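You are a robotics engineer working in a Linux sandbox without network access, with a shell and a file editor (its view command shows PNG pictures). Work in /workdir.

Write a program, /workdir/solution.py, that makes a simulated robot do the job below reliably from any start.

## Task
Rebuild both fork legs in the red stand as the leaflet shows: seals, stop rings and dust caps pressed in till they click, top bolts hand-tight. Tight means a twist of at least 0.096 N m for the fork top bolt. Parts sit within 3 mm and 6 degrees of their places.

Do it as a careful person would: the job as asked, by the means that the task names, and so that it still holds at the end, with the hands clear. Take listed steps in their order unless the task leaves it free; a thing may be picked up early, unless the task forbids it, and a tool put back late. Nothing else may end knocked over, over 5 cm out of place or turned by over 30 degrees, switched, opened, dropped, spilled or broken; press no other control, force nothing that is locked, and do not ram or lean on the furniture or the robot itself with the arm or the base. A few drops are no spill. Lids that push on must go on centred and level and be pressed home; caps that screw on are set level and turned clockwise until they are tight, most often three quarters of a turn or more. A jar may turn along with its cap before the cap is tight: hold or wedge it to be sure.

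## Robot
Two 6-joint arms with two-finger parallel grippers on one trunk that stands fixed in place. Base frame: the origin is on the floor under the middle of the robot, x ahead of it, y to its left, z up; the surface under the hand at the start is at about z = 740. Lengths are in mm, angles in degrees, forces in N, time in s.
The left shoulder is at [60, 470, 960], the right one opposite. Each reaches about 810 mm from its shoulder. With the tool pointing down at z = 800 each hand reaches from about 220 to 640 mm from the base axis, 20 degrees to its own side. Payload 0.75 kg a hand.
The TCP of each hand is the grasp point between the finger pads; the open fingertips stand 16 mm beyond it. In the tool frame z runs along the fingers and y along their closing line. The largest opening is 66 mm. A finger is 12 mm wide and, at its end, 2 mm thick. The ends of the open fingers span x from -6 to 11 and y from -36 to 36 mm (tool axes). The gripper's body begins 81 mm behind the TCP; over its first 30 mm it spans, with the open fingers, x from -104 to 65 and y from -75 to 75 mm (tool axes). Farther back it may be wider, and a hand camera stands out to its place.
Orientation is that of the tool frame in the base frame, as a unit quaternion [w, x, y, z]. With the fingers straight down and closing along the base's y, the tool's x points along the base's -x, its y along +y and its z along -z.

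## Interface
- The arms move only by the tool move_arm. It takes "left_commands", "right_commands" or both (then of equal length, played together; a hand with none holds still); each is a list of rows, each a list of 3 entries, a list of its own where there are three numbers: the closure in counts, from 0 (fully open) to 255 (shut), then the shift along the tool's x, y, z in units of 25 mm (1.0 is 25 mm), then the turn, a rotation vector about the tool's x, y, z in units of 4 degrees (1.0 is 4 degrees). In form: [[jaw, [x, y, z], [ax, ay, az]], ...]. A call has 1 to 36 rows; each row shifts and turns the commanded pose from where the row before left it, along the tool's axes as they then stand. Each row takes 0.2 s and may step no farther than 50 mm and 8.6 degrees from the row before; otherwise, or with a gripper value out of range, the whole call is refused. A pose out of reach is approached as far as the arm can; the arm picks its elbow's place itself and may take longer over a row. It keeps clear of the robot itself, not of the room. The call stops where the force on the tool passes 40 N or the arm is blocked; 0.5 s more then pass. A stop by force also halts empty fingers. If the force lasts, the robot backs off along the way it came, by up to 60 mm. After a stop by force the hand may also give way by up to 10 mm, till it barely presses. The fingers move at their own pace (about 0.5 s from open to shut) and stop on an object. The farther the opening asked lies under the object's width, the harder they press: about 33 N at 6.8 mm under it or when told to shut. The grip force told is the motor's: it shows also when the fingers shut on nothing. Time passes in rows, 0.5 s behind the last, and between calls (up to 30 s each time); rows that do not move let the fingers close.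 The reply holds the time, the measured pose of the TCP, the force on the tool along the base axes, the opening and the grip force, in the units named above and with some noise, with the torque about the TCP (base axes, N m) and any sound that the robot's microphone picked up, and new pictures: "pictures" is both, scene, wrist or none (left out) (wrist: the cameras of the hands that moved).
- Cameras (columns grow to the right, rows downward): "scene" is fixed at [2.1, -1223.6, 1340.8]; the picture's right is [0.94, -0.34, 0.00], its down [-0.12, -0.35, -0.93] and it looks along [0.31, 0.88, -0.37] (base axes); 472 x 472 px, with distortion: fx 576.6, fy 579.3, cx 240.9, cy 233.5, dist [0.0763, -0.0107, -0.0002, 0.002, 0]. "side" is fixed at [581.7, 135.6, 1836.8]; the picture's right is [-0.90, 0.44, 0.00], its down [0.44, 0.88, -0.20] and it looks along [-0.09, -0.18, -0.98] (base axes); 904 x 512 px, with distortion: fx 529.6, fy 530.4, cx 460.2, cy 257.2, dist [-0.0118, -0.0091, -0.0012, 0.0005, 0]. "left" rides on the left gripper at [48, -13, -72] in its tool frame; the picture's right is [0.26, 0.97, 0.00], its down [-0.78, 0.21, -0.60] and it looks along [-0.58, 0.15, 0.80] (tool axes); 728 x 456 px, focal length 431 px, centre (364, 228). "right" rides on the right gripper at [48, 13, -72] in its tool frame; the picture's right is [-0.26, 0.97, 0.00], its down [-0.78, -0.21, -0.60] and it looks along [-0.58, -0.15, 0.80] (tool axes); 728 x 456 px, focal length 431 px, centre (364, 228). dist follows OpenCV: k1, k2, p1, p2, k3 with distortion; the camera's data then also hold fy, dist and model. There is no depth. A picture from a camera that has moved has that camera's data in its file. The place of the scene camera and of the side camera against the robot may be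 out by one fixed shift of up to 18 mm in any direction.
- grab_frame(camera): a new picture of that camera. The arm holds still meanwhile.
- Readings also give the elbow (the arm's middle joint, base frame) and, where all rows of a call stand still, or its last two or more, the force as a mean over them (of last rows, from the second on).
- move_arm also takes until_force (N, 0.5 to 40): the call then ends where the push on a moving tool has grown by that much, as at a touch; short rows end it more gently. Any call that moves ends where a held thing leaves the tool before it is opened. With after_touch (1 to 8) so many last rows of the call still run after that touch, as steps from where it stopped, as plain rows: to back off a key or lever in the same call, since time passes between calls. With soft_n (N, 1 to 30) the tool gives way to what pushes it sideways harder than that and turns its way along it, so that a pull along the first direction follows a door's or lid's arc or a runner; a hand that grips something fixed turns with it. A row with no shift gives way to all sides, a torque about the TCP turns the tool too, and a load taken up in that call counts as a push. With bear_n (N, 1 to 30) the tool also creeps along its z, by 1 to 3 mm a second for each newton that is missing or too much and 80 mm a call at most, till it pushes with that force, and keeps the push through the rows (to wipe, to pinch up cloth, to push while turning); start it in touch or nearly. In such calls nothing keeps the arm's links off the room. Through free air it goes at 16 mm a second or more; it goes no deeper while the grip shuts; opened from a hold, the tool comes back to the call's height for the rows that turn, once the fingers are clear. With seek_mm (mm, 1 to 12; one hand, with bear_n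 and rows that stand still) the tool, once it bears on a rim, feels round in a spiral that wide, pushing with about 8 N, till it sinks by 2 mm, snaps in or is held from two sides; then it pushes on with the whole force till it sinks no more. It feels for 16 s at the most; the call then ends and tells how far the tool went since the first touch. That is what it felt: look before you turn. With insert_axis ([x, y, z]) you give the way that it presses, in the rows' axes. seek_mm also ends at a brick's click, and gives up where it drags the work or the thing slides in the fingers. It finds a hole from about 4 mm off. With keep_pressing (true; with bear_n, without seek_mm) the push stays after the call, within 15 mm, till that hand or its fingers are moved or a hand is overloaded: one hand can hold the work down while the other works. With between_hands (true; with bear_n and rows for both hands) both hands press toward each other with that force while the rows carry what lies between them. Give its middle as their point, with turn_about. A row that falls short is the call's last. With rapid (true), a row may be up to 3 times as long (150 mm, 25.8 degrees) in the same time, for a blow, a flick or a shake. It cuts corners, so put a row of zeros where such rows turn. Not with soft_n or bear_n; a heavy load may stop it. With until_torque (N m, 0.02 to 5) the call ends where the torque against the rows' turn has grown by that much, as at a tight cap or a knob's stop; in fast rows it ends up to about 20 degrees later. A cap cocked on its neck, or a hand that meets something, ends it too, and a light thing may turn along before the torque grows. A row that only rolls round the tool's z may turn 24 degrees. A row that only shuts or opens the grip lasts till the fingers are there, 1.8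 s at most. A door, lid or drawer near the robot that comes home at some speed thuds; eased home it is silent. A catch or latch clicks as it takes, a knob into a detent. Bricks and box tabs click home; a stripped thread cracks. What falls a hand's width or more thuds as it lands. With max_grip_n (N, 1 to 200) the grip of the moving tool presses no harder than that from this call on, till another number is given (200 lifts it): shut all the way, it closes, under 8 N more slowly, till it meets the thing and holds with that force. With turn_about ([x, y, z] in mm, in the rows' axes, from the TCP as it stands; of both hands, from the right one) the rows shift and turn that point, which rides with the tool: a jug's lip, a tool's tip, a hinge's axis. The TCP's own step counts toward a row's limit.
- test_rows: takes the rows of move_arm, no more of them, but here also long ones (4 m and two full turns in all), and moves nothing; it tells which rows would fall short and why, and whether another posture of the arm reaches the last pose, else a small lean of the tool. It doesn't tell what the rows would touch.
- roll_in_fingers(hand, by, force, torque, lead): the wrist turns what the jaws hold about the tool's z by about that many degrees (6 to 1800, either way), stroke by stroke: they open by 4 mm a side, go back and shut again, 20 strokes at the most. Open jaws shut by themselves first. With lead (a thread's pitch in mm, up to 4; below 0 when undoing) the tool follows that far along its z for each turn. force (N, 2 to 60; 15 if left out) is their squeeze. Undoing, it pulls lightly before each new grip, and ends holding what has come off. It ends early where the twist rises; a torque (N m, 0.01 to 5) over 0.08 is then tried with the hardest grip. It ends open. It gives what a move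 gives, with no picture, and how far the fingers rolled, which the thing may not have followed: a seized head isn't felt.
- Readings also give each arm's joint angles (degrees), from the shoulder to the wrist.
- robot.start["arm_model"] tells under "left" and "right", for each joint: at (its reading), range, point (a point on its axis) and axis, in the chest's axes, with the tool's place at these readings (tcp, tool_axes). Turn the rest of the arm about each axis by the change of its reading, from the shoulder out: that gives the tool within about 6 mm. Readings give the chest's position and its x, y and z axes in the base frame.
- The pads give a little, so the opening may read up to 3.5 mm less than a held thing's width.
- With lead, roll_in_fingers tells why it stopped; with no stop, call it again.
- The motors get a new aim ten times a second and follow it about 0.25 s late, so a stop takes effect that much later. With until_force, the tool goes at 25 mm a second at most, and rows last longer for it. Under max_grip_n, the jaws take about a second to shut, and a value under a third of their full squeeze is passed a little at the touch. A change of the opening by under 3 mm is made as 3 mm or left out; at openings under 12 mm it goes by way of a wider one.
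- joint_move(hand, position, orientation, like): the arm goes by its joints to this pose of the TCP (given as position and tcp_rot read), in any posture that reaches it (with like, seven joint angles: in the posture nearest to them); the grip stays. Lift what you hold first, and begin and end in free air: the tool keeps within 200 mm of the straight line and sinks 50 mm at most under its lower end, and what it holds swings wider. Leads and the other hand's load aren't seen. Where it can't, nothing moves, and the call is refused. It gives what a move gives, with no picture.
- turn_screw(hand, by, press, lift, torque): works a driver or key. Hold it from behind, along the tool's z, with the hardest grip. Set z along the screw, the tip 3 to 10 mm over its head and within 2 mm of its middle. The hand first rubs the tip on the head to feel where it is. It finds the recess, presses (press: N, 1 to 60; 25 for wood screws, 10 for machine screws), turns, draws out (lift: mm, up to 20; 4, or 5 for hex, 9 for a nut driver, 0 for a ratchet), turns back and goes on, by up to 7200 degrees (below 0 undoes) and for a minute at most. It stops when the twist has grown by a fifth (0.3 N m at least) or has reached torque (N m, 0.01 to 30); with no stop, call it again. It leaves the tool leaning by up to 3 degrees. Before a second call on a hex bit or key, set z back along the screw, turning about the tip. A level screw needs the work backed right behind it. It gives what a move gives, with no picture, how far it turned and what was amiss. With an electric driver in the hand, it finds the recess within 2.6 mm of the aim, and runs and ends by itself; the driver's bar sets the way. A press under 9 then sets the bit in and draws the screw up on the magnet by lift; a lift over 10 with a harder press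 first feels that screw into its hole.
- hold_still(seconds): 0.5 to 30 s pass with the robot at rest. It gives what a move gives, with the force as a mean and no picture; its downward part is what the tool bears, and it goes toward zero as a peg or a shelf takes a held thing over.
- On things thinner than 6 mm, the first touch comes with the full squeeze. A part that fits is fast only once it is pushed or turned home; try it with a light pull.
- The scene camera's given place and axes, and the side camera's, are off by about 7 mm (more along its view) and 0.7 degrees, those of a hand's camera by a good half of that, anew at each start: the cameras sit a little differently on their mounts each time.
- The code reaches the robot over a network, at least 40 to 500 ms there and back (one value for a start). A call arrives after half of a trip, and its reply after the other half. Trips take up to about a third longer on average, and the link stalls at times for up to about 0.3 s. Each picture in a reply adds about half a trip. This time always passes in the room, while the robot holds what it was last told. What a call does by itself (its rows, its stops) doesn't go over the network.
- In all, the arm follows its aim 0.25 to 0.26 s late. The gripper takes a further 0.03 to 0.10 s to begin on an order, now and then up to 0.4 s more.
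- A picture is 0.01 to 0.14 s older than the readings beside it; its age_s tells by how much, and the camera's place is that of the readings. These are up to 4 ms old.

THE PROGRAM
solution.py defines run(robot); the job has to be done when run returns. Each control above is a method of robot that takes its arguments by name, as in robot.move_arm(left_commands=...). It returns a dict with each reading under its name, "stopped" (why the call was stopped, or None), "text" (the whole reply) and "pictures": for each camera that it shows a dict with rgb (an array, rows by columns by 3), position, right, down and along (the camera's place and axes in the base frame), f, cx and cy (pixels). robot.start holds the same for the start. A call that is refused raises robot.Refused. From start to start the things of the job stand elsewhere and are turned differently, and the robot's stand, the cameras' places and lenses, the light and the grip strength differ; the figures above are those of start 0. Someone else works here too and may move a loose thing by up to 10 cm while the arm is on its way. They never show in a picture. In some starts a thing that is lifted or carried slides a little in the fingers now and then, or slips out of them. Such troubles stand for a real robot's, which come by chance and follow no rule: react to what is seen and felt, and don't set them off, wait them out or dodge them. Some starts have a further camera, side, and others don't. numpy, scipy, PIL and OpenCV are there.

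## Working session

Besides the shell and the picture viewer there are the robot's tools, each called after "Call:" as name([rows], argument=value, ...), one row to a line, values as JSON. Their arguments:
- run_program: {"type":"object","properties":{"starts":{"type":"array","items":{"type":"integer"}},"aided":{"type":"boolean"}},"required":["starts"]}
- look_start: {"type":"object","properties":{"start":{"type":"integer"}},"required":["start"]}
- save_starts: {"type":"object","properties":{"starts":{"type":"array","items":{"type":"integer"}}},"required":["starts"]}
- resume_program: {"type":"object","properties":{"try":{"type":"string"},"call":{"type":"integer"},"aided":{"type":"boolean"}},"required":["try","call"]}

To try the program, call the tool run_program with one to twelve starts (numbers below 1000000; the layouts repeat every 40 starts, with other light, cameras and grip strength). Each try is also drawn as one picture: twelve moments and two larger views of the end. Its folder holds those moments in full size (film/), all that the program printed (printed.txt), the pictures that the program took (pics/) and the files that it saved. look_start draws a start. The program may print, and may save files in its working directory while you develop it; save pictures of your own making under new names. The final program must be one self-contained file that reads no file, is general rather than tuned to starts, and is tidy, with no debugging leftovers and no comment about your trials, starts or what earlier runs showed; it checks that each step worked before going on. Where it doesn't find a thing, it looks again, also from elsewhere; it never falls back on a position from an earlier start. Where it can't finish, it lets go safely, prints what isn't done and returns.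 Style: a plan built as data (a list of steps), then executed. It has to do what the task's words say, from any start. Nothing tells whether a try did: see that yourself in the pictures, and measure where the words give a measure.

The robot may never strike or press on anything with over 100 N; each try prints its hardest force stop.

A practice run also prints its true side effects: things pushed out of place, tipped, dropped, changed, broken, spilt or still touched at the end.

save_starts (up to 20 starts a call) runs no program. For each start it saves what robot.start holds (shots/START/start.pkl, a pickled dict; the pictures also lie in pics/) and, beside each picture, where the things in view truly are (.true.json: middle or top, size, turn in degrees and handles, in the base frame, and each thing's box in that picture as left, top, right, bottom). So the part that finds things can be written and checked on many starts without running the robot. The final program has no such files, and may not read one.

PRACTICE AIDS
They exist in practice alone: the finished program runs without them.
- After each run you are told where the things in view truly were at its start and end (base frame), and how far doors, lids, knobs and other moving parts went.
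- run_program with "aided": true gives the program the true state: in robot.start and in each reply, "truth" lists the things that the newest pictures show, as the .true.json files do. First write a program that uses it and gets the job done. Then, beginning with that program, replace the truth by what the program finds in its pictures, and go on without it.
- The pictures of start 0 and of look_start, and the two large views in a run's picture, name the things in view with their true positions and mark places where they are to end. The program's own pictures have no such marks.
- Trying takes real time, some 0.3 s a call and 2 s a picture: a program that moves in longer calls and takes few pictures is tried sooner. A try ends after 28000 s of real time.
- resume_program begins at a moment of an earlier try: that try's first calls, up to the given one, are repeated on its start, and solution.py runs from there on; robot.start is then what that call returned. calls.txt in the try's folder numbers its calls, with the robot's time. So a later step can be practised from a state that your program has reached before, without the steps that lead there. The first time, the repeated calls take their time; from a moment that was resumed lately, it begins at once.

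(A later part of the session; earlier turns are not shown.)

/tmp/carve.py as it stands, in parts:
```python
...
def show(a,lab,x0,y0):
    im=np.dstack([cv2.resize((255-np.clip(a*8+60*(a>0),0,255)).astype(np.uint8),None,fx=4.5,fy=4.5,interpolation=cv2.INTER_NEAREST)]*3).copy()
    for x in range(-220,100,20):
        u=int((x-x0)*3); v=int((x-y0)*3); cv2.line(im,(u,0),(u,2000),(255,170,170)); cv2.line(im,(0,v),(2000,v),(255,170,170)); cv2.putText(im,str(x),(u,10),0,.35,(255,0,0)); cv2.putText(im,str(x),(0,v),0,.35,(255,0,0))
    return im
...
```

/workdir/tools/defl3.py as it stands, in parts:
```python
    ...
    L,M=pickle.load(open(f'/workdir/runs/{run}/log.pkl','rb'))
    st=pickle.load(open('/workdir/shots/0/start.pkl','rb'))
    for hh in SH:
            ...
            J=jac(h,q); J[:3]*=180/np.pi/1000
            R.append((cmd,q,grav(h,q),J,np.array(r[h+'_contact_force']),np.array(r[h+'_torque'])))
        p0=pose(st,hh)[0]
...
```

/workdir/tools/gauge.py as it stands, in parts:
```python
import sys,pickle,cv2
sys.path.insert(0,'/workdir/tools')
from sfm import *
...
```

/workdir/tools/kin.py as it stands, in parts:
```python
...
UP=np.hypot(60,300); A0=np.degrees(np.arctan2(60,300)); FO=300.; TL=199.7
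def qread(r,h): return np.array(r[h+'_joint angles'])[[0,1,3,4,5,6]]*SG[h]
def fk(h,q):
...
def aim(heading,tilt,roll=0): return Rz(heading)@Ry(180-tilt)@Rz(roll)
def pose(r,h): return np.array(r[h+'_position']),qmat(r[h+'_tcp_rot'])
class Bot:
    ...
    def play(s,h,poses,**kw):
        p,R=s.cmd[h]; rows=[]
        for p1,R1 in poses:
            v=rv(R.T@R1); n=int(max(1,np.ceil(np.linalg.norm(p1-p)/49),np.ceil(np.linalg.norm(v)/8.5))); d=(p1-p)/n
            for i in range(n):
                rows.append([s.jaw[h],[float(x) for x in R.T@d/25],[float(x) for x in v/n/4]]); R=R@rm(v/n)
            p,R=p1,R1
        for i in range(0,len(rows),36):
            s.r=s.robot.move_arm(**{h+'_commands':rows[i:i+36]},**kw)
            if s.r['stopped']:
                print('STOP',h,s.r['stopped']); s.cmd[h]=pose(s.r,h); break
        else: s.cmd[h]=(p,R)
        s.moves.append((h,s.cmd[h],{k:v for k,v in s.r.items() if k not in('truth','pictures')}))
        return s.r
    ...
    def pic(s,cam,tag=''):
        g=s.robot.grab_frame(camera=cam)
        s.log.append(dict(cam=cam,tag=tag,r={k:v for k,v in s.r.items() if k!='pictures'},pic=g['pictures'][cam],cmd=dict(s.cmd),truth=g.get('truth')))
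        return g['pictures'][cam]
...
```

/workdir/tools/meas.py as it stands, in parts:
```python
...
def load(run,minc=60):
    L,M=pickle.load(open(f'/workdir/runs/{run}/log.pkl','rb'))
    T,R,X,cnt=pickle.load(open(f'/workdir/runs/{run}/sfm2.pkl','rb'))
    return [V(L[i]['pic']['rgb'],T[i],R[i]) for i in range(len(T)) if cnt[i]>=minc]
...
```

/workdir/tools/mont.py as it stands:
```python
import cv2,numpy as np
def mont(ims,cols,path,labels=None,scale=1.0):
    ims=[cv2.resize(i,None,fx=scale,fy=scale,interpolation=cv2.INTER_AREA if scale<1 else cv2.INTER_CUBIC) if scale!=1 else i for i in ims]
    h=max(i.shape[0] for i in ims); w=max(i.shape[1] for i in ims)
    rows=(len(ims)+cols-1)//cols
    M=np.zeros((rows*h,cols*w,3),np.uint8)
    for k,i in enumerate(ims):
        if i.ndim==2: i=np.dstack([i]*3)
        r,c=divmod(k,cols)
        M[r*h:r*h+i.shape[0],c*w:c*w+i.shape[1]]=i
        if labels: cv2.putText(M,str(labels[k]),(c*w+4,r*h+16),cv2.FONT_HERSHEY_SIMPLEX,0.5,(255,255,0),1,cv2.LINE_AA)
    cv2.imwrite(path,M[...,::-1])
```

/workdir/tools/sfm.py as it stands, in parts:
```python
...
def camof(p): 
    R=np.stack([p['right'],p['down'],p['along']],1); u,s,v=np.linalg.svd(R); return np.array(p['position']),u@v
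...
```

```bash
mkdir -p /workdir/src && cd /workdir && cat > src/10_geometry.py <<'E'
"""Rebuilds two fork legs with two soft arms and their hand cameras.

Lengths are in mm and angles in degrees. All places are given in the frame of the kit (tray and stand), which is
found anew at each start, together with the errors of each arm's joint readings and of its camera mount.
"""
import itertools
from dataclasses import dataclass, field

import cv2
import numpy as np
from scipy.optimize import least_squares
from scipy.spatial.transform import Rotation

# ---------------------------------------------------------------------------------------------------- geometry

X, Y, Z = np.eye(3)


def unit(v):
    v = np.asarray(v, float)
    return v / (np.linalg.norm(v, axis=-1, keepdims=True) + 1e-12)


def norm(v):
    return np.linalg.norm(v, axis=-1)


def angle_between(a, b):
    return np.degrees(np.arccos(np.clip(np.sum(unit(a) * unit(b), -1), -1, 1)))


def about(axis, degrees):
    """Rotation matrices about the coordinate axis 0, 1 or 2, for one angle or an array of them."""
    a = np.radians(degrees)
    i, j = (axis + 1) % 3, (axis + 2) % 3
    m = np.zeros(np.shape(a) + (3, 3))
    m[..., axis, axis] = 1
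    m[..., i, i] = m[..., j, j] = np.cos(a)
    m[..., j, i] = np.sin(a)
    m[..., i, j] = -np.sin(a)
    return m


def turn(vector):
    return cv2.Rodrigues(np.radians(np.asarray(vector, float)))[0]


def turn_vector(matrix):
    return Rotation.from_matrix(matrix).as_rotvec(degrees=True)


def turn_onto(a, b):
    """The shortest rotation that takes direction a to direction b."""
    return turn(unit(np.cross(a, b)) * angle_between(a, b))


def frame(position=(0, 0, 0), axes=np.eye(3)):
    position, axes = np.asarray(position, float), np.asarray(axes, float)
    m = np.zeros(np.broadcast_shapes(position.shape[:-1], axes.shape[:-2]) + (4, 4))
    m[..., :3, :3], m[..., :3, 3], m[..., 3, 3] = axes, position, 1
    return m


def frame_along(position, axis):
    """A frame whose z is the given axis."""
    z = unit(axis)
    x = unit(np.cross(Y if abs(z[1]) < 0.8 else X, z))
    return frame(position, np.c_[x, np.cross(z, x), z])


def inverse(pose):
    axes = np.swapaxes(pose[..., :3, :3], -1, -2)
    return frame(-(axes @ pose[..., :3, 3:])[..., 0], axes)


def carry(pose, points):
    return np.asarray(points, float) @ np.swapaxes(pose[..., :3, :3], -1, -2) + (
        pose[:3, 3] if pose.ndim == 2 else pose[:, None, :3, 3])


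def shifted(pose, by):
    return frame(pose[..., :3, 3] + by, pose[..., :3, :3])


def blend(a, b, share):
    return frame(a[:3, 3] + share * (b[:3, 3] - a[:3, 3]),
                 a[:3, :3] @ turn(share * turn_vector(a[:3, :3].T @ b[:3, :3])))


def leaning(heading, tilt, roll):
    """Tool axes: the fingers lean from straight down toward a heading; at roll 180 the camera is on top."""
    return about(2, heading) @ about(1, 180 - np.asarray(tilt, float)) @ about(2, roll)


def circle(radius, height=0.0, count=24):
    a = np.arange(count) * 2 * np.pi / count
    return np.c_[radius * np.cos(a), radius * np.sin(a), np.full(count, float(height))]


# ---------------------------------------------------------------------------------------------------- the robot's build

HANDS = ("left", "right")
SIDE = {"left": 1, "right": -1}
SHOULDER = {hand: np.array([60.0, 470 * SIDE[hand], 960]) for hand in HANDS}
UPPER_ARM, FOREARM, WRIST_TO_TCP = np.array([60.0, 0, 300]), 300.0, 199.7
READING_SIGN = {"left": np.array([-1.0, 1, 1, -1, 1, -1]), "right": np.ones(6)}
JOINT_LOW = np.array([-120.0, -95, 16, -165, 14, -168])
JOINT_HIGH = np.array([120.0, 66, 165, 165, 118, 168])
FULL_GAP = 66.0


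def forward(q):
    """Tool pose, elbow and wrist for joint angles, from the shoulder."""
    q = np.asarray(q, float)
    upper = about(2, q[..., 0]) @ about(1, q[..., 1])
    fore = upper @ about(1, q[..., 2])
    elbow = upper @ UPPER_ARM
    wrist = elbow + FOREARM * fore[..., 2]
    axes = fore @ about(2, q[..., 3]) @ about(1, q[..., 4]) @ about(2, q[..., 5])
    return frame(wrist + WRIST_TO_TCP * axes[..., 2], axes), elbow, wrist


def backward(pose):
    """Joint angles (elbow up, wrist bent forward) for tool poses given from the shoulder."""
    axes = pose[..., :3, :3]
    w = pose[..., :3, 3] - WRIST_TO_TCP * axes[..., 2]
    upper, d = norm(UPPER_ARM), norm(w)
    waist = np.degrees(np.arctan2(w[..., 1], w[..., 0]))
    slope = np.degrees(np.arctan2(norm(w[..., :2]), w[..., 2]))
    at_shoulder = np.degrees(np.arccos(np.clip((upper ** 2 + d * d - FOREARM ** 2) / (2 * upper * d), -1, 1)))
    at_wrist = np.degrees(np.arccos(np.clip((FOREARM ** 2 + d * d - upper ** 2) / (2 * FOREARM * d), -1, 1)))
    shoulder = slope - at_shoulder - np.degrees(np.arctan2(UPPER_ARM[0], UPPER_ARM[2]))
    m = np.swapaxes(about(2, waist) @ about(1, slope + at_wrist), -1, -2) @ axes
    return np.stack([waist, shoulder, slope + at_wrist - shoulder,
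                     np.degrees(np.arctan2(m[..., 1, 2], m[..., 0, 2])),
                     np.degrees(np.arccos(np.clip(m[..., 2, 2], -1, 1))),
                     np.degrees(np.arctan2(m[..., 2, 1], -m[..., 2, 0]))], -1)


def joint_room(q):
    """How many degrees the tightest joint has left; below 0 the pose is out of reach."""
    return np.minimum(q - JOINT_LOW, JOINT_HIGH - q).min(-1)


def jacobian(q):
    """Shift (mm) and turn (degrees) of the tool for a degree of each joint."""
    poses = forward(np.vstack([q, q + 1e-3 * np.eye(6)]))[0]
    return 1e3 * np.c_[poses[1:, :3, 3] - poses[0, :3, 3], turn_vector(poses[1:, :3, :3] @ poses[0, :3, :3].T)].T


def finger_balls(gap):
    """Balls (x, y, z, radius) on the faces of both fingers, in the tool frame."""
    tip = np.array([[-1.3, 0, 15.8], [8.5, 0, 15.8], [8.5, 2.2, 15.8], [-1.3, 2.2, 15.8]])
    root = np.array([[-24.0, 6, -47], [24, 6, -47], [21, 27, -47], [-21, 27, -47]])
    rings = [tip + (root - tip) * share for share in (0, 0.08, 0.17, 0.3, 0.45, 0.62, 0.8, 1)]
    one = np.vstack(rings + [(ring + np.roll(ring, 1, 0)) / 2 for ring in rings[3:]])
    one = np.vstack([np.c_[one, np.zeros(len(one))], [[x, 16, -56, 12] for x in (-16, 0, 17)]]) + [0, gap / 2, 0, 0]
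    return np.vstack([one, one * [1, -1, 1, 1]])


BODY_BALLS = np.array(
    [[x, y, -87, 14] for x in (-9, 9) for y in range(-63, 64, 21)]
    + [[x, y, z, 13] for x, z in ((-32, -91), (-52, -98), (-72, -102), (-93, -106), (-102, -112)) for y in (-12, 12)]
    + [[x, y, z, 13] for x, z in ((30, -90), (48, -83), (52, -100), (32, -112)) for y in (-18, 0, 18)]
    + [[0, 0, z, 34] for z in (-125, -155, -185, -205)], float)
E
cat > src/20_world.py <<'E'
# ---------------------------------------------------------------------------------------------------- the kit

TABLE, TRAY, RIM = 740.0, 749.0, 959.5
TRAY_LOW, TRAY_HIGH = np.array([290.0, -380]), np.array([600.0, 380])
LEG = {hand: np.array([465.0, 60 * SIDE[hand], 0]) for hand in HANDS}
FIXED_BOXES = {
    "table": ((150, -1000, 600), (1300, 1000, TABLE)),
    "tray": ((290, -380, 700), (600, 380, TRAY)),
    "left rim": ((290, 372, 700), (600, 381, 768)),
    "right rim": ((290, -381, 700), (600, -372, 768)),
    "plate": ((400, -100, 700), (530, 100, 761)),
    "clamp": ((440, -98, 700), (490, 98, 800)),
    "lugs": ((420, -78, 700), (510, 78, 915)),
    "leaflet": ((655, -170, 700), (850, 170, 930)),
}


def floor_at(xy):
    return TRAY if np.all(xy[:2] > TRAY_LOW) and np.all(xy[:2] < TRAY_HIGH) else TABLE


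class Room:
    """What the arms have to keep clear of: named boxes, cylinders and sets of balls."""

    def __init__(self):
        self.boxes = {name: np.array(box, float) for name, box in FIXED_BOXES.items()}
        self.cylinders = {}
        for hand in HANDS:
            self.put(hand + " leg", LEG[hand] + Z * (RIM - 100), Z, 24, 200)

    def put(self, name, centre, axis, radius, length):
        self.cylinders[name] = np.r_[centre, unit(axis), radius, length / 2]

    def distance(self, points, skip=()):
        """Distance of each point from the nearest thing."""
        flat = points.reshape(-1, 3).astype(np.float32)
        nearest = np.full(len(flat), 1e3, np.float32)
        for name, box in self.boxes.items():
            if name not in skip:
                d = np.maximum(box[0] - flat, flat - box[1]).astype(np.float32)
                nearest = np.minimum(nearest, norm(np.maximum(d, 0)) + np.minimum(d.max(1), 0))
        table = np.array([c for name, c in self.cylinders.items() if name not in skip], np.float32)
        near = flat[:, 2] < (table[:, 2] + np.abs(table[:, 5]) * table[:, 7] + table[:, 6]).max() + 60
        p, centre, axis = flat[near] - np.float32(Z * 800), table[:, :3] - np.float32(Z * 800), table[:, 3:6]
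        along = p @ axis.T - (centre * axis).sum(1)
        square = (p * p).sum(1)[:, None] - 2 * p @ centre.T + (centre * centre).sum(1)
        out = np.sqrt(np.maximum(square - along * along, 0)) - table[:, 6]
        over = np.abs(along) - table[:, 7]
        d = np.hypot(np.maximum(out, 0), np.maximum(over, 0)) + np.minimum(np.maximum(out, over), 0)
        nearest[near] = np.minimum(nearest[near], d.min(1))
        nearest[~near] = np.minimum(nearest[~near], 60)
        return nearest.reshape(points.shape[:-1])
E
cat > src/30_arm.py <<'E'
# ---------------------------------------------------------------------------------------------------- moving an arm

SLIDING_LAG = np.array([0.25, 0.85, 0.45, 0.1, 0.2, 0.3])
SHAKE = np.array([0.3, 1.05, -0.55, 0.45, 0.35, -0.45])
TRAVEL_ROOM = 16.0


class Trouble(Exception):
    """A step went wrong; it is tried again from a fresh look."""


def read_pose(reply, hand):
    w, x, y, z = reply[hand + "_tcp_rot"]
    return frame(np.array(reply[hand + "_position"]) - SHOULDER[hand], Rotation.from_quat([x, y, z, w]).as_matrix())


class Arm:
    """One arm. Joint angles q are as read; the true pose in the kit's frame follows from offsets and base."""

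    def __init__(self, robot, hand, room):
        self.robot, self.hand, self.room = robot, hand, room
        self.other = None
        self.base = SHOULDER[hand].copy()
        self.offsets = np.zeros(6)
        self.sag = np.zeros(6)
        self.jaw = 0
        self.load = np.zeros((0, 4))
        self.random = np.random.default_rng(1)
        self.take_in(robot.start)
        self.command = read_pose(robot.start, hand)

    def take_in(self, reply):
        """Joins the coarse joint readings with the finer reading of the tool's place."""
        self.reply = reply
        self.gap = reply[self.hand + "_finger_gap"]
        q = np.array(reply[self.hand + "_joint angles"])[[0, 1, 3, 4, 5, 6]] * READING_SIGN[self.hand]
        told, model = read_pose(reply, self.hand), forward(q)[0]
        weight = np.array([0.6, 0.6, 0.6, 1, 1, 1])
        miss = np.r_[told[:3, 3] - model[:3, 3], turn_vector(told[:3, :3] @ model[:3, :3].T)]
        self.q = q + np.linalg.lstsq(np.vstack([jacobian(q) * weight[:, None], np.eye(6)]),
                                     np.r_[miss * weight, np.zeros(6)], rcond=None)[0]

    def pose_at(self, q):
        return shifted(forward(q + self.offsets)[0], self.base)

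    @property
    def pose(self):
        return self.pose_at(self.q)

    def joints_for(self, pose):
        return backward(shifted(pose, -self.base)) - self.offsets

    # -- keeping clear

    def balls(self, q, gap=None, load=None):
        """Centres and radii of balls that cover fingers, hand, load and arm, for rows of joint angles."""
        pose, elbow, wrist = forward(np.atleast_2d(q) + self.offsets)
        hand = np.vstack([finger_balls(self.gap if gap is None else gap), self.load if load is None else load,
                          BODY_BALLS])
        share = np.linspace(0, 1, 7)[None, :, None]
        links = np.concatenate([elbow[:, None] + share * (wrist - elbow)[:, None], share[:, 2:] * elbow[:, None]], 1)
        return (np.concatenate([carry(pose, hand[:, :3]), links], 1) + self.base,
                np.r_[hand[:, 3], np.full(7, 38.0), np.full(5, 50.0)])

    def clearance(self, q, skip=(), gap=None, load=None):
        """The room that each ball has."""
        centres, radii = self.balls(q, gap, load)
        room = self.room.distance(centres, skip) - radii
        theirs, their_radii = self.other.balls(self.other.q)
        big, their_big = radii > 5, their_radii > 5
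        apart = norm(centres[:, big, None] - theirs[0, their_big]) - radii[big, None] - their_radii[their_big]
        room[:, big] = np.minimum(room[:, big], apart.min(2) - 25)
        return room

    def free_between(self, a, b, need):
        steps = int(np.ceil((np.abs(b - a) * [1, 1, 0.8, 0.4, 0.5, 0.3]).sum() / 1.6)) + 2
        path = np.linspace(a, b, steps)
        return all(self.clearance(part).min() >= need for part in (path[::5], path) if len(part))

    def route(self, goal):
        """Joint waypoints to the goal: straight, by way of a lift, or by two growing random trees."""
        start = self.q
        need = min(TRAVEL_ROOM, self.clearance(np.array([start, goal])).min() - 1.5)
        if self.free_between(start, goal, need):
            return [goal]
        trees = [[(end, None)] for end in (start, goal)]
        for tree in trees:
            for up, back in ((40, 0), (100, 20), (180, 50), (260, 90), (330, 130)):
                pose = self.pose_at(tree[0][0])
                q = self.joints_for(shifted(pose, Z * up - back * unit((pose[:3, 3] - self.base) * [1, 1, 0])))
                if joint_room(q) < 0 or not self.free_between(tree[-1][0], q, need):
                    break
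                tree.append((q, len(tree) - 1))
        pairs = sorted(itertools.product(range(len(trees[0])), range(len(trees[1]))), key=sum)[1:]
        for attempt in range(600):
            for i, j in pairs:
                if self.free_between(trees[0][i][0], trees[1][j][0], need):
                    return self.shortened(self.branch(trees[0], i)[::-1] + self.branch(trees[1], j), need)
            side = attempt % 2
            q = start + (goal - start) * self.random.uniform(0, 1, 6) + self.random.normal(0, 25, 6) - [0, 15, 0, 0, 0, 0]
            q = np.clip(q, JOINT_LOW, JOINT_HIGH)
            nearest = [int(np.argmin([np.abs(node - q).sum() for node, _ in tree])) for tree in trees]
            origin, pairs = trees[side][nearest[side]][0], []
            q = origin + (q - origin) * self.random.choice([0.15, 0.4, 1])
            if self.free_between(origin, q, need):
                trees[side].append((q, nearest[side]))
                nearest[side] = len(trees[side]) - 1
                pairs = [tuple(nearest)]
        raise Trouble("no free way for the %s arm" % self.hand)

    @staticmethod
    def branch(tree, index):
        nodes = []
        while index is not None:
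            node, index = tree[index]
            nodes.append(node)
        return nodes

    def shortened(self, nodes, need):
        path, i = [], 0
        while i < len(nodes) - 1:
            i = next(j for j in range(len(nodes) - 1, i, -1) if j == i + 1 or self.free_between(nodes[i], nodes[j], need))
            path.append(nodes[i])
        return path

    # -- commands

    def play(self, aims, jaws=None, **options):
        """Sends joint aims as rows and keeps track of the commanded pose. Gives the reason of a stop, if any."""
        rows, poses, pose = [], [], self.command
        for k, goal in enumerate(forward(np.array(aims))[0]):
            spin = turn_vector(pose[:3, :3].T @ goal[:3, :3])
            count = int(max(norm(goal[:3, 3] - pose[:3, 3]) / 49, norm(spin) / 8.5)) + 1
            step = (goal[:3, 3] - pose[:3, 3]) / count
            self.jaw = self.jaw if jaws is None else jaws[k]
            for _ in range(count):
                rows.append([int(self.jaw), (step @ pose[:3, :3] / 25).tolist(), (spin / count / 4).tolist()])
                pose = frame(pose[:3, 3] + step, pose[:3, :3] @ turn(spin / count))
                poses.append(pose)
        for first in range(0, len(rows), 36):
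            reply = self.robot.move_arm(**{self.hand + "_commands": rows[first:first + 36]}, **options)
            self.take_in(reply)
            self.other.take_in(reply)
            self.command = poses[first:first + 36][-1]
            if reply["stopped"] or "bear_n" in options:
                self.command = read_pose(reply, self.hand)
                return reply["stopped"]
        return None

    @property
    def aim(self):
        return backward(self.command)

    def travel(self, goal):
        """Goes to joint angles through free air."""
        aims, last = [], self.aim
        for q in self.route(goal):
            q = q + self.sag
            poses = forward(np.linspace(last, q, 30))[0]
            pace = np.maximum(norm(np.diff(poses[:, :3, 3], axis=0)) / 42,
                              norm(turn_vector(np.swapaxes(poses[:-1, :3, :3], 1, 2) @ poses[1:, :3, :3])) / 8.2)
            aims += list(np.linspace(last, q, int(29 * pace.max()) + 2)[1:])
            last = q
        stopped = self.play(aims + [last])
        if stopped:
            raise Trouble("the %s arm was stopped: %s" % (self.hand, stopped))

    def glide(self, goal, pace=8.0, **options):
        """Goes straight to a pose, with each joint's aim ahead by the lag that its friction causes."""
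        start = self.pose
        count = int(max(norm(goal[:3, 3] - start[:3, 3]) / pace,
                        norm(turn_vector(start[:3, :3].T @ goal[:3, :3])) / 5)) + 1
        path = self.joints_for(np.array([blend(start, goal, k / count) for k in range(count + 1)]))
        lead = SLIDING_LAG * np.tanh(np.diff(path, axis=0) * count / 0.15)
        aims = path[1:] + self.sag + lead
        return self.play(list(aims) + [aims[-1], path[-1] + self.sag + 0.5 * lead[-1]], **options)

    def settle(self, goal, point=np.zeros(3), within=0.5, height=1.0, tries=8):
        """Shakes the joints out of their friction till a point of the tool is where the goal pose has it."""
        target = self.joints_for(goal)
        for attempt in range(tries):
            miss = carry(goal, point) - carry(self.pose, point)
            if attempt and norm(miss[:2]) < within and abs(miss[2]) < height:
                return True
            if attempt:
                self.sag = self.sag + (0.8 if attempt < 3 else 0.5) * (target - self.q)
            centre = target + self.sag
            swings = np.linspace(1.7, 0.9, 8) * (-1) ** np.arange(8)
            self.play([centre] + [centre + swing * SHAKE for swing in swings] + [centre])
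        return False

    def set_gap(self, gap, rows=1, **options):
        self.jaw = int(np.clip(round(255 * (1 - gap / FULL_GAP)), 0, 255))
        self.play([self.aim] * rows, **options)
E
cat > tools/build.py <<'E'
import glob,sys
def source(upto='99'): return '\n\n'.join(open(f).read() for f in sorted(glob.glob('/workdir/src/*.py')) if f.split('/')[-1][:2]<=upto)
if __name__=='__main__':
    if len(sys.argv)>1:   # experiment: library + given files
        open('/workdir/solution.py','w').write(source('79')+'\n\n'+'\n\n'.join(open(f).read() for f in sys.argv[1:]))
    else: open('/workdir/solution.py','w').write(source())
    open('/workdir/tools/lib.py','w').write(source())
E
python3 tools/build.py; export OMP_NUM_THREADS=1; timeout 200 python3 - <<'E'
import sys,pickle,time
sys.path.insert(0,'/workdir/tools')
from lib import *
np.set_printoptions(precision=2,suppress=True,linewidth=170)
class Rb: start=pickle.load(open('/workdir/shots/0/start.pkl','rb'))
room=Room(); A={h:Arm(Rb,h,room) for h in HANDS}; A['left'].other=A['right']; A['right'].other=A['left']
a=A['left']; print(a.q,a.joints_for(a.pose),a.pose)
t=time.time(); g=a.joints_for(frame([327,135,800],leaning(-30,42,180))); print(g,a.clearance(g).min(),a.route(g),time.time()-t)
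a.q=g
t=time.time(); g=a.joints_for(frame([465,60,990],leaning(-20,42,180))); print(g,a.clearance(g).min(),a.route(g),time.time()-t)
# calibration in the world (truth) frame for start 0
import kin,armfit
from gauge import camof
from scipy.optimize import least_squares
L,M=pickle.load(open('/workdir/runs/004_start0/log.pkl','rb')); L=[l for l in L if l['tag']=='']
T,R,Xp,cnt=pickle.load(open('/workdir/runs/004_start0/sfm2.pkl','rb'))
for h,fm in (('left',[2.51,1.13,-1.55,.58,.44,.49]),('right',[-2.82,-1.67,1.7,-.23,-.29,.27])):
    s=SIDE[h]; M0=frame([48.3,-12.7*s,-72.6],Rotation.from_matrix([[.256*s,-.7757,-.5768],[.9667,.2054*s,.1529*s],[0,-.5967,.8024]]).as_matrix())
    I=[i for i,l in enumerate(L) if l['cam']==h and cnt[i]>=60]
    C=[frame(*camof(L[i]['pic']))@inverse(M0) for i in I]
    bias=np.median([c[:3,3]-np.array(L[i]['r'][h+'_position']) for c,i in zip(C,I)],0)
    Q=np.array([backward(shifted(c,-bias-SHOULDER[h])) for c in C])
    def res(x):
        Mt=frame(M0[:3,3]+x[9:12],M0[:3,:3]@turn(x[12:15]))
        P=shifted(forward(Q+x[:6])[0],SHOULDER[h]+x[6:9])@Mt
        return np.r_[np.c_[P[:,:3,3]-(np.array(T)[I]-[0,0,1.1]),4*turn_vector(P[:,:3,:3]@np.swapaxes(np.array(R)[I],1,2))].ravel(),x[:9]*.05,(x[9:]-fm)*[.5,.5,.5,3,3,3]]
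    f=least_squares(res,np.zeros(15),loss='soft_l1',f_scale=.7); print(h,bias,list(np.round(f.x,2).tolist()),np.median(abs(f.fun)))
E
```

```text
[-60.61  18.83  63.44  -0.09  98.34 -60.4 ] [-60.61  18.83  63.44  -0.09  98.34 -60.4 ] [[  -1.      0.     -0.01  279.94]
 [   0.      1.      0.01   78.84]
 [   0.01    0.01   -1.   1065.21]
 [   0.      0.      0.      1.  ]]
[-60.57  22.36 130.19 116.36  22.32  38.12] 10.0 [array([-60.57,  15.05, 129.95,  97.63,  20.08,  58.18]), array([-60.57,  22.36, 130.19, 116.36,  22.32,  38.12])] 0.2828676700592041
[-52.51  22.24  82.55  32.05  42.67 129.94] 10.0 [array([-61.2 ,   2.44, 131.65,  68.66,  21.85,  88.59]), array([-52.51,  20.65,  77.23,  28.63,  48.63, 134.82]), array([-52.51,  22.24,  82.55,  32.05,  42.67, 129.94])] 0.20939016342163086
left [0.69 0.56 0.31] [0.4, 0.14, -0.17, -0.84, -0.68, -1.7, -3.6, 0.05, -0.02, 2.58, 1.67, -2.23, 0.52, 0.34, 0.4] 0.17403119306124215
right [-0.15 -0.62 -0.25] [0.29, -0.18, 0.44, -0.92, -2.21, 1.6, -4.73, 0.8, 1.57, -3.31, -1.75, 1.86, -0.16, -0.18, 0.35] 0.23112850156894285
```

```bash
cd /workdir && sed -i 's/\.max() + 60$/.max() + 90/; s/np.minimum(nearest\[~near\], 60)/np.minimum(nearest[~near], 90)/' src/20_world.py && mkdir -p exp && cat > exp/h.py <<'E'
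# ---- dev harness (known calibration of start 0)
import pickle,time,os
np.set_printoptions(precision=2,suppress=True,linewidth=170)
CAL={'left':([0.69,0.56,0.31],[0.4,0.14,-0.17,-0.84,-0.68,-1.7,-3.6,0.05,-0.02,2.58,1.67,-2.23,0.52,0.34,0.4]),
     'right':([-0.15,-0.62,-0.25],[0.29,-0.18,0.44,-0.92,-2.21,1.6,-4.73,0.8,1.57,-3.31,-1.75,1.86,-0.16,-0.18,0.35])}
def M0(h):
    s=SIDE[h]; return frame([48.3,-12.7*s,-72.6],Rotation.from_matrix([[.256*s,-.7757,-.5768],[.9667,.2054*s,.1529*s],[0,-.5967,.8024]]).as_matrix())
class Spy:
    def __init__(s,robot): s.robot=robot; s.start=robot.start; s.n=0; s.log=open('log.txt','w'); s.Refused=robot.Refused
    def __getattr__(s,name):
        def call(**kw):
            r=getattr(s.robot,name)(**kw); s.n+=1
            extra=[l for l in r['text'].split('\n') if not l.startswith(('left_','right_','time_s','chest','left joints','right joints','truth'))]
            if name!='grab_frame':
                print(s.n,name,{k:(len(v) if 'commands' in k else v) for k,v in kw.items()},r.get('time_s'),[(r[h+'_position'],r[h+'_contact_force'],r[h+'_torque'],r[h+'_finger_gap'],r[h+'_grasp_force']) for h in HANDS if h+'_commands' in kw or kw.get('hand')==h],r['stopped'],extra,file=s.log,flush=True)
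                if extra: print('   >',s.n,' | '.join(extra)[:300])
            return r
        return call
class Lab:
    def __init__(s,robot,resume=None):
        s.robot=Spy(robot); s.room=Room(); s.A={h:Arm(s.robot,h,s.room) for h in HANDS}; s.shots=[]; s.mem={}
        for h,o in zip(HANDS,HANDS[::-1]):
            a=s.A[h]; a.other=s.A[o]; x=np.array(CAL[h][1]); a.offsets=x[:6]; a.base=SHOULDER[h]+x[6:9]
            a.mount=frame(M0(h)[:3,3]+x[9:12],M0(h)[:3,:3]@turn(x[12:15]))
        for h in HANDS:
            g=SIDE[h]
            for n,c,ax,r,l in (('washer',(327,135*g,757),Z,18,15),('ring',(327,270*g,757),Z,18.5,16),('damper',(394,180*g,761),Y,11,100),('spring',(504,200*g,764),Y,10,120),('tube',(564,225*g,768),Y,13,260)): s.room.put(h+' '+n,c,ax,r,l)
        s.room.put('driver',(335,0,779),Z,21,60)
        if resume:
            st=pickle.load(open(resume,'rb')); s.room.cylinders=st['cyl']; s.robot.n=st['n']; s.mem=st['mem']
            for h in HANDS: s.A[h].command,s.A[h].jaw,s.A[h].sag,s.A[h].load=st[h]
    def mark(s,name):
        a=s.A['left']; a.play([a.aim])
        pickle.dump(dict(cyl=s.room.cylinders,n=s.robot.n,mem=s.mem,**{h:(a.command,a.jaw,a.sag,a.load) for h,a in s.A.items()}),open(name+'.pkl','wb')); print('MARK',name,s.robot.n)
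    def pic(s,h,tag,show=None):
        g=s.robot.grab_frame(camera=h); p=g['pictures'][h]; d=dict(hand=h,tag=tag,rgb=p['rgb'],truth=g.get('truth'))
        if h in HANDS:
            a=s.A[h]; c=frame(p['position'],np.c_[p['right'],p['down'],p['along']]); c[:3,:3]=Rotation.from_matrix(c[:3,:3]).as_matrix()
            q=backward(shifted(c@inverse(M0(h)),-np.array(CAL[h][0])-SHOULDER[h]))
            d.update(q=q,tool=a.pose_at(q),cam=a.pose_at(q)@a.mount,gap=a.gap,mount=a.mount)
        s.shots.append(d); pickle.dump(s.shots,open('shots.pkl','wb'))
        if show and g.get('truth'):
            T=g['truth']['things'] if isinstance(g['truth'],dict) else g['truth']
            print(' ',len(s.shots)-1,tag,[(t['name'].split()[-1],t['centre'],t['tilt']) for t in T if any(w in t['name'] for w in show.split()) and t['centre'][1]>0])
        return d
    def go(s,h,pose):
        a=s.A[h]; q=a.joints_for(pose)
        if joint_room(q)<0: print('REACH',q)
        a.travel(q)
    def best(s,h,poses,skip=(),gap=None,load=None,cost=0,verbose=False):
        a=s.A[h]; q=a.joints_for(poses); room=joint_room(q); ok=np.where(room>2)[0]
        cl=a.clearance(q[ok],skip,gap,load)[:,2*47:].min(1)
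        score=np.minimum(cl,15)+0.3*np.minimum(room[ok],25)-0.01*np.abs(q[ok]-a.q).sum(1)-(cost[ok] if np.ndim(cost) else 0)
        i=score.argmax()
        if verbose: print('  best',ok[i],q[ok[i]],'clear %.1f'%cl[i])
        return poses[ok[i]]
    def watch(s,h,target,dist=170,dip=25,pixel=(364,110)):
        a=s.A[h]; ray=a.mount[:3,:3]@unit([pixel[0]-364,pixel[1]-228,430.6]); P=[];C=[]
        for hd in range(-180,180,10):
            for t in range(0,100,8):
                for roll in (0,180):
                    R=leaning(hd,t,roll); d=R@ray; P.append(frame(target-dist*d-R@a.mount[:3,3],R)); C.append(abs(np.degrees(np.arcsin(-d[2]))-dip)*.3)
        s.go(h,s.best(h,np.array(P),cost=np.array(C)))
def corner_grasp(tilt,roll,height,back=0.0):
    """tool pose in the part's frame: lowest finger corner at this height on the axis (moved forward by back)"""
    R=leaning(0,tilt,roll); c=np.array([-1.27 if roll else 8.49,0,15.84])
    return frame(np.array([back,0,height])-R@c,R)
def around(part,grasp,step=5): return part@frame(np.zeros(3),about(2,np.arange(-180,180,step)))@grasp
def rod_balls(pose,r,length):
    n=max(2,int(length/8)); return np.c_[carry(pose,np.vstack([circle(r,z,8) for z in np.linspace(-length/2,length/2,n)])),np.zeros(8*n)]
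def pick(L,h,name,part,grasp,width,r,length,force=200,up=40,pose=None):
    a=L.A[h]; L.room.cylinders.pop(name,None)
    T=L.best(h,around(part,grasp),gap=min(66,width+16),verbose=True) if pose is None else pose
    L.room.put(name,part[:3,3],part[:3,2],r,length); a.jaw=int(255*(1-min(66,width+16)/66))
    L.go(h,shifted(T,Z*45)); pt=carry(inverse(grasp),np.zeros(3)); a.settle(shifted(T,Z*30),pt,1.5,2); L.pic(h,name+' hover')
    a.glide(shifted(T,Z*1)); m0=carry(a.pose,pt)-part[:3,3]; ok=a.settle(T,pt,.8,.7); print(name,'glide miss',m0,'settled',ok,carry(a.pose,pt)-part[:3,3])
    L.pic(h,name+' around'); L.room.cylinders.pop(name)
    a.set_gap(0,3,max_grip_n=force); print('  gap',a.gap,a.reply[h+'_grasp_force'])
    L.mem['held']=inverse(a.pose)@part; L.pic(h,name+' shut')
    a.load=rod_balls(L.mem['held'],r,length); a.glide(shifted(a.pose,Z*up),15); L.pic(h,name+' lifted')
E
cat > exp/e1.py <<'E'
def run(robot):
    L=Lab(robot); a=L.A['left']; h='left'
    mouth=LEG[h]+Z*RIM
    L.watch('right',mouth,190,25); L.pic('right','empty')
    def drop(name,part,grasp,width,r,length,z,show,force):
        pick(L,h,name,part,grasp,width,r,length,force)
        G=inverse(L.mem['held']); G0=grasp.copy(); pt=L.mem['held'][:3,3]
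        T=L.best(h,around(frame(LEG[h]+Z*z),G0),verbose=True); T=shifted(T,LEG[h]+Z*z-carry(T,pt))
        L.go(h,shifted(T,Z*30)); a.settle(shifted(T,Z*12),pt,1,1.5); L.pic(h,name+' over',show); L.pic('right',name+' over')
        L.mark(name.split()[-1]+'_over')
        a.glide(T,4); print('  miss',carry(a.pose,pt)-carry(T,pt)); ok=a.settle(T,pt,.5,.8); print('  miss',ok,carry(a.pose,pt)-carry(T,pt))
        L.pic(h,name+' at',show); L.pic('right',name+' at')
        a.set_gap(width+12,2); a.load=np.zeros((0,4)); L.pic(h,name+' free',show); L.pic('right',name+' free')
        a.glide(shifted(a.pose,Z*30),15)
    drop('left washer',frame([327,135,763.8]),corner_grasp(40,180,-2.5,1),36,18,2,RIM+4,'washer',15)
    L.mark('washer')
    drop('left seal',frame([499,313,754]),corner_grasp(40,180,-1,1),37,18.5,10,RIM+2,'washer seal',12)
    L.mark('seal')
E
cat > tools/show.py <<'E'
import sys,pickle,numpy as np
sys.path.insert(0,'/workdir/tools')
from mont import mont
# show.py run idx(list/range) cols scale [crop x0,y0,x1,y1]
S=pickle.load(open(f'/workdir/runs/{sys.argv[1]}/shots.pkl','rb'))
I=list(range(len(S))) if sys.argv[2]=='all' else [j for p in sys.argv[2].split(',') for j in (range(int(p.split('-')[0]),min(len(S),int(p.split('-')[1])+1)) if '-' in p else [int(p)])]
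c=list(map(int,sys.argv[5].split(','))) if len(sys.argv)>5 else (0,0,10000,10000)
mont([np.ascontiguousarray(S[i]['rgb'][c[1]:c[3],c[0]:c[2]]) for i in I],int(sys.argv[3]),'/workdir/view/a.png',[f"{i} {S[i]['tag']}" for i in I],float(sys.argv[4]))
E
python3 tools/build.py exp/h.py exp/e1.py; python3 -c "
import sys; sys.path.insert(0,'tools')
from lib import *; print(finger_balls(10).shape)"
```

```text
(110, 4)
```

Call:
run_program(starts=[0], aided=true)

```text
start 0: the program ran to its end; ended at 145 s after 70 calls; force stops 0; side effects: none; picture: runs/009_start0/film.png
truly, at the start (base frame, mm): backing washer middle [327.0, 135.0, 764.0], turned -90.0 degrees; chrome fork tube middle [564.0, 225.0, 768.0], turned 0.0 degrees; damper rod middle [394.0, 180.0, 761.0], turned 0.0 degrees; short fork spring middle [504.0, 200.0, 764.0], turned 0.0 degrees; spring spacer middle [312.0, 63.0, 762.0], turned -65.0 degrees; backing washer middle [327.0, -135.0, 764.0], turned -90.0 degrees; chrome fork tube middle [564.0, -225.0, 768.0], turned -180.0 degrees; damper rod middle [394.0, -180.0, 761.0], turned 180.0 degrees; short fork spring middle [504.0, -200.0, 764.0], turned 180.0 degrees; spring spacer middle [389.0, -430.0, 753.0], turned 122.0 degrees; fork oil seal middle [499.0, 313.0, 754.0], turned -107.0 degrees; wire stop ring middle [327.0, 270.0, 764.0], turned -90.0 degrees; fork dust cap middle [281.0, 209.0, 754.0], turned 61.0 degrees; fork top bolt middle [442.0, 270.0, 761.0], turned -159.0 degrees; fork oil seal middle [277.0, -294.0, 750.0], turned -59.0 degrees; wire stop ring middle [327.0, -270.0, 764.0], turned -90.0 degrees
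truly, at the end (base frame, mm): backing washer middle [465.0, 60.0, 940.0], turned -54.0 degrees; chrome fork tube middle [564.0, 225.0, 768.0], turned 0.0 degrees; damper rod middle [394.0, 180.0, 761.0], turned 0.0 degrees; short fork spring middle [504.0, 200.0, 764.0], turned 0.0 degrees; spring spacer middle [312.0, 63.0, 762.0], turned -65.0 degrees; backing washer middle [327.0, -135.0, 764.0], turned -90.0 degrees; chrome fork tube middle [564.0, -225.0, 768.0], turned -180.0 degrees; damper rod middle [394.0, -180.0, 761.0], turned 180.0 degrees; short fork spring middle [504.0, -200.0, 764.0], turned 180.0 degrees; spring spacer middle [389.0, -430.0, 753.0], turned 122.0 degrees; fork oil seal middle [465.0, 60.0, 948.0], turned -112.0 degrees; wire stop ring middle [327.0, 270.0, 764.0], turned -90.0 degrees; fork dust cap middle [281.0, 209.0, 754.0], turned 61.0 degrees; fork top bolt middle [442.0, 270.0, 761.0], turned -160.0 degrees; fork oil seal middle [277.0, -294.0, 750.0], turned -59.0 degrees; wire stop ring middle [327.0, -270.0, 764.0], turned -90.0 degrees
  best 9 [-33.4   39.79  98.62 -45.09  61.74 -46.23] clear 16.5
left washer glide miss [ 0.57 -0.23  3.45] settled True [-0.19  0.32 -0.22]
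  gap 35.4 12.6
  best 16 [-32.91  33.65  65.79 -38.85  69.09 -99.73] clear 2.9
  5 left washer over [('washer', [464.0, 59.0, 975.0], 0)]
MARK washer_over 22
  miss [ 0.55 -0.43  1.18]
  miss True [-0.04  0.36  0.37]
  7 left washer at [('washer', [464.0, 60.0, 964.0], 0)]
  9 left washer free [('washer', [465.0, 60.0, 940.0], 0)]
MARK washer 34
  best 19 [ -3.19  40.17 100.22 -55.65  50.48 -54.15] clear 15.0
left seal glide miss [-1.19 -0.97  1.17] settled True [-0.28  0.64 -0.35]
  gap 22.1 9.0
  best 18 [ -34.19   29.13   73.6   -37.78   59.54 -107.  ] clear -3.2
  15 left seal over [('washer', [465.0, 60.0, 940.0], 0), ('seal', [467.0, 61.0, 973.0], 0)]
MARK seal_over 58
  miss [ 0.49 -0.05  3.01]
  miss True [ 0.28 -0.28 -0.4 ]
  17 left seal at [('washer', [465.0, 60.0, 940.0], 0), ('seal', [467.0, 60.0, 961.0], 1)]
  19 left seal free [('washer', [465.0, 60.0, 940.0], 0), ('seal', [465.0, 60.0, 948.0], 0)]
MARK seal 70
```

```bash
cd /workdir; python3 tools/show.py 009_start0 1-20 4 0.55
```

```text
(no output)
```

View /workdir/view/a.png

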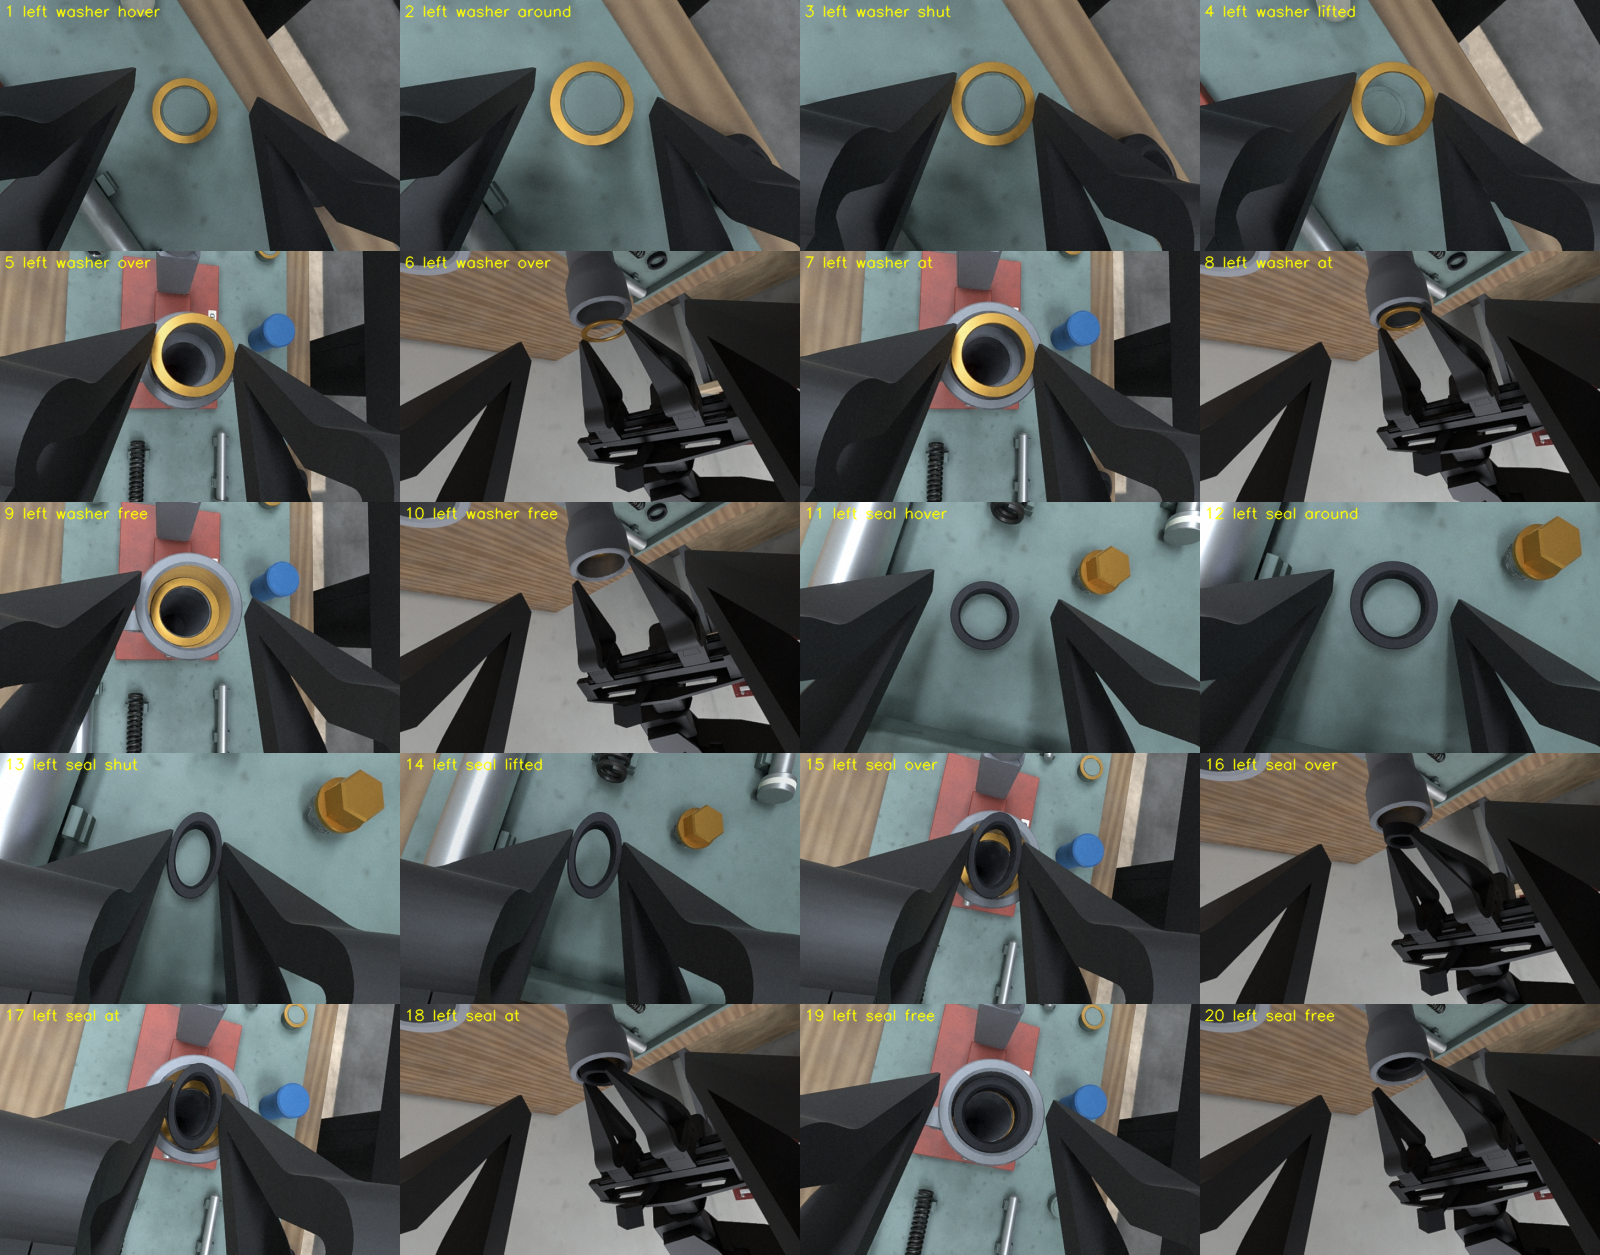

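```bash
cd /workdir && sed -i 's/\[:,2\*47:\]/[:,110:]/' exp/h.py && cat >> exp/h.py <<'E'
def place_pose(L,h,z,grasp,skip=(),**k):
    pt=L.mem['held'][:3,3]; T=L.best(h,around(frame(LEG[h]+Z*z),grasp),skip=skip,verbose=True,**k); return shifted(T,LEG[h]+Z*z-carry(T,pt)),pt
def drop(L,h,name,part,grasp,width,r,length,z,show,force):
    a=L.A[h]; pick(L,h,name,part,grasp,width,r,length,force)
    T,pt=place_pose(L,h,z,grasp,load=np.zeros((0,4)))
    L.go(h,shifted(T,Z*30)); a.settle(shifted(T,Z*12),pt,1,1.5); L.pic(h,name+' over',show)
    L.mark(name.split()[-1]+'_over')
    a.glide(T,4); ok=a.settle(T,pt,.5,.8); print('  miss',ok,carry(a.pose,pt)-carry(T,pt))
    L.pic(h,name+' at',show); L.pic('right',name+' at')
    a.set_gap(width+12,2); a.load=np.zeros((0,4)); L.pic(h,name+' free',show)
    a.glide(shifted(a.pose,Z*30),15)
def down(a): return (-Z@a.command[:3,:3]).tolist()
E
cat > exp/e2.py <<'E'
def run(robot):
    L=Lab(robot,'/workdir/runs/009_start0/seal.pkl'); a=L.A['left']; h='left'
    def press(tag):
        g=corner_grasp(40,180,17,3); home=frame([335,0,779])
        pick(L,h,'driver',home,g,42,21,60); Tp=home@inverse(L.mem['held'])
        T,pt=place_pose(L,h,RIM+33,g,load=np.zeros((0,4))); tip=carry(L.mem['held'],[0,0,-30])
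        L.go(h,shifted(T,Z*25)); a.settle(T,tip,.6,1); L.pic(h,tag+' over','seal ring'); L.pic('right',tag+' over')
        L.mark(tag+'_over')
        a.glide(shifted(T,-Z*8),3); print('tip',carry(a.pose,tip))
        for n in (10,28):
            a.play([a.aim]*8,bear_n=n,insert_axis=down(a)); print(n,'tip',carry(a.pose,tip),a.reply[h+'_contact_force']); L.pic('right',tag+' pressed %d'%n,'seal ring')
        L.pic(h,tag+' pressed')
        a.glide(shifted(T,Z*25),8); L.pic(h,tag+' out','seal ring')
        L.go(h,shifted(Tp,Z*40)); a.settle(shifted(Tp,Z*8),tip,1.5,2); a.glide(shifted(Tp,Z*0),4); a.set_gap(60,2); a.load=np.zeros((0,4)); a.glide(shifted(a.pose,Z*40),15); L.room.put('driver',(335,0,779),Z,21,60)
        L.mark(tag)
    press('p1')
    drop(L,h,'left ring',frame([327,270,764]),corner_grasp(40,180,-2.5,1),37,18.5,2,RIM+4,'seal ring',12)
    L.mark('ring')
    press('p2')
E
python3 tools/build.py exp/h.py exp/e2.py
```

```text
(no output)
```

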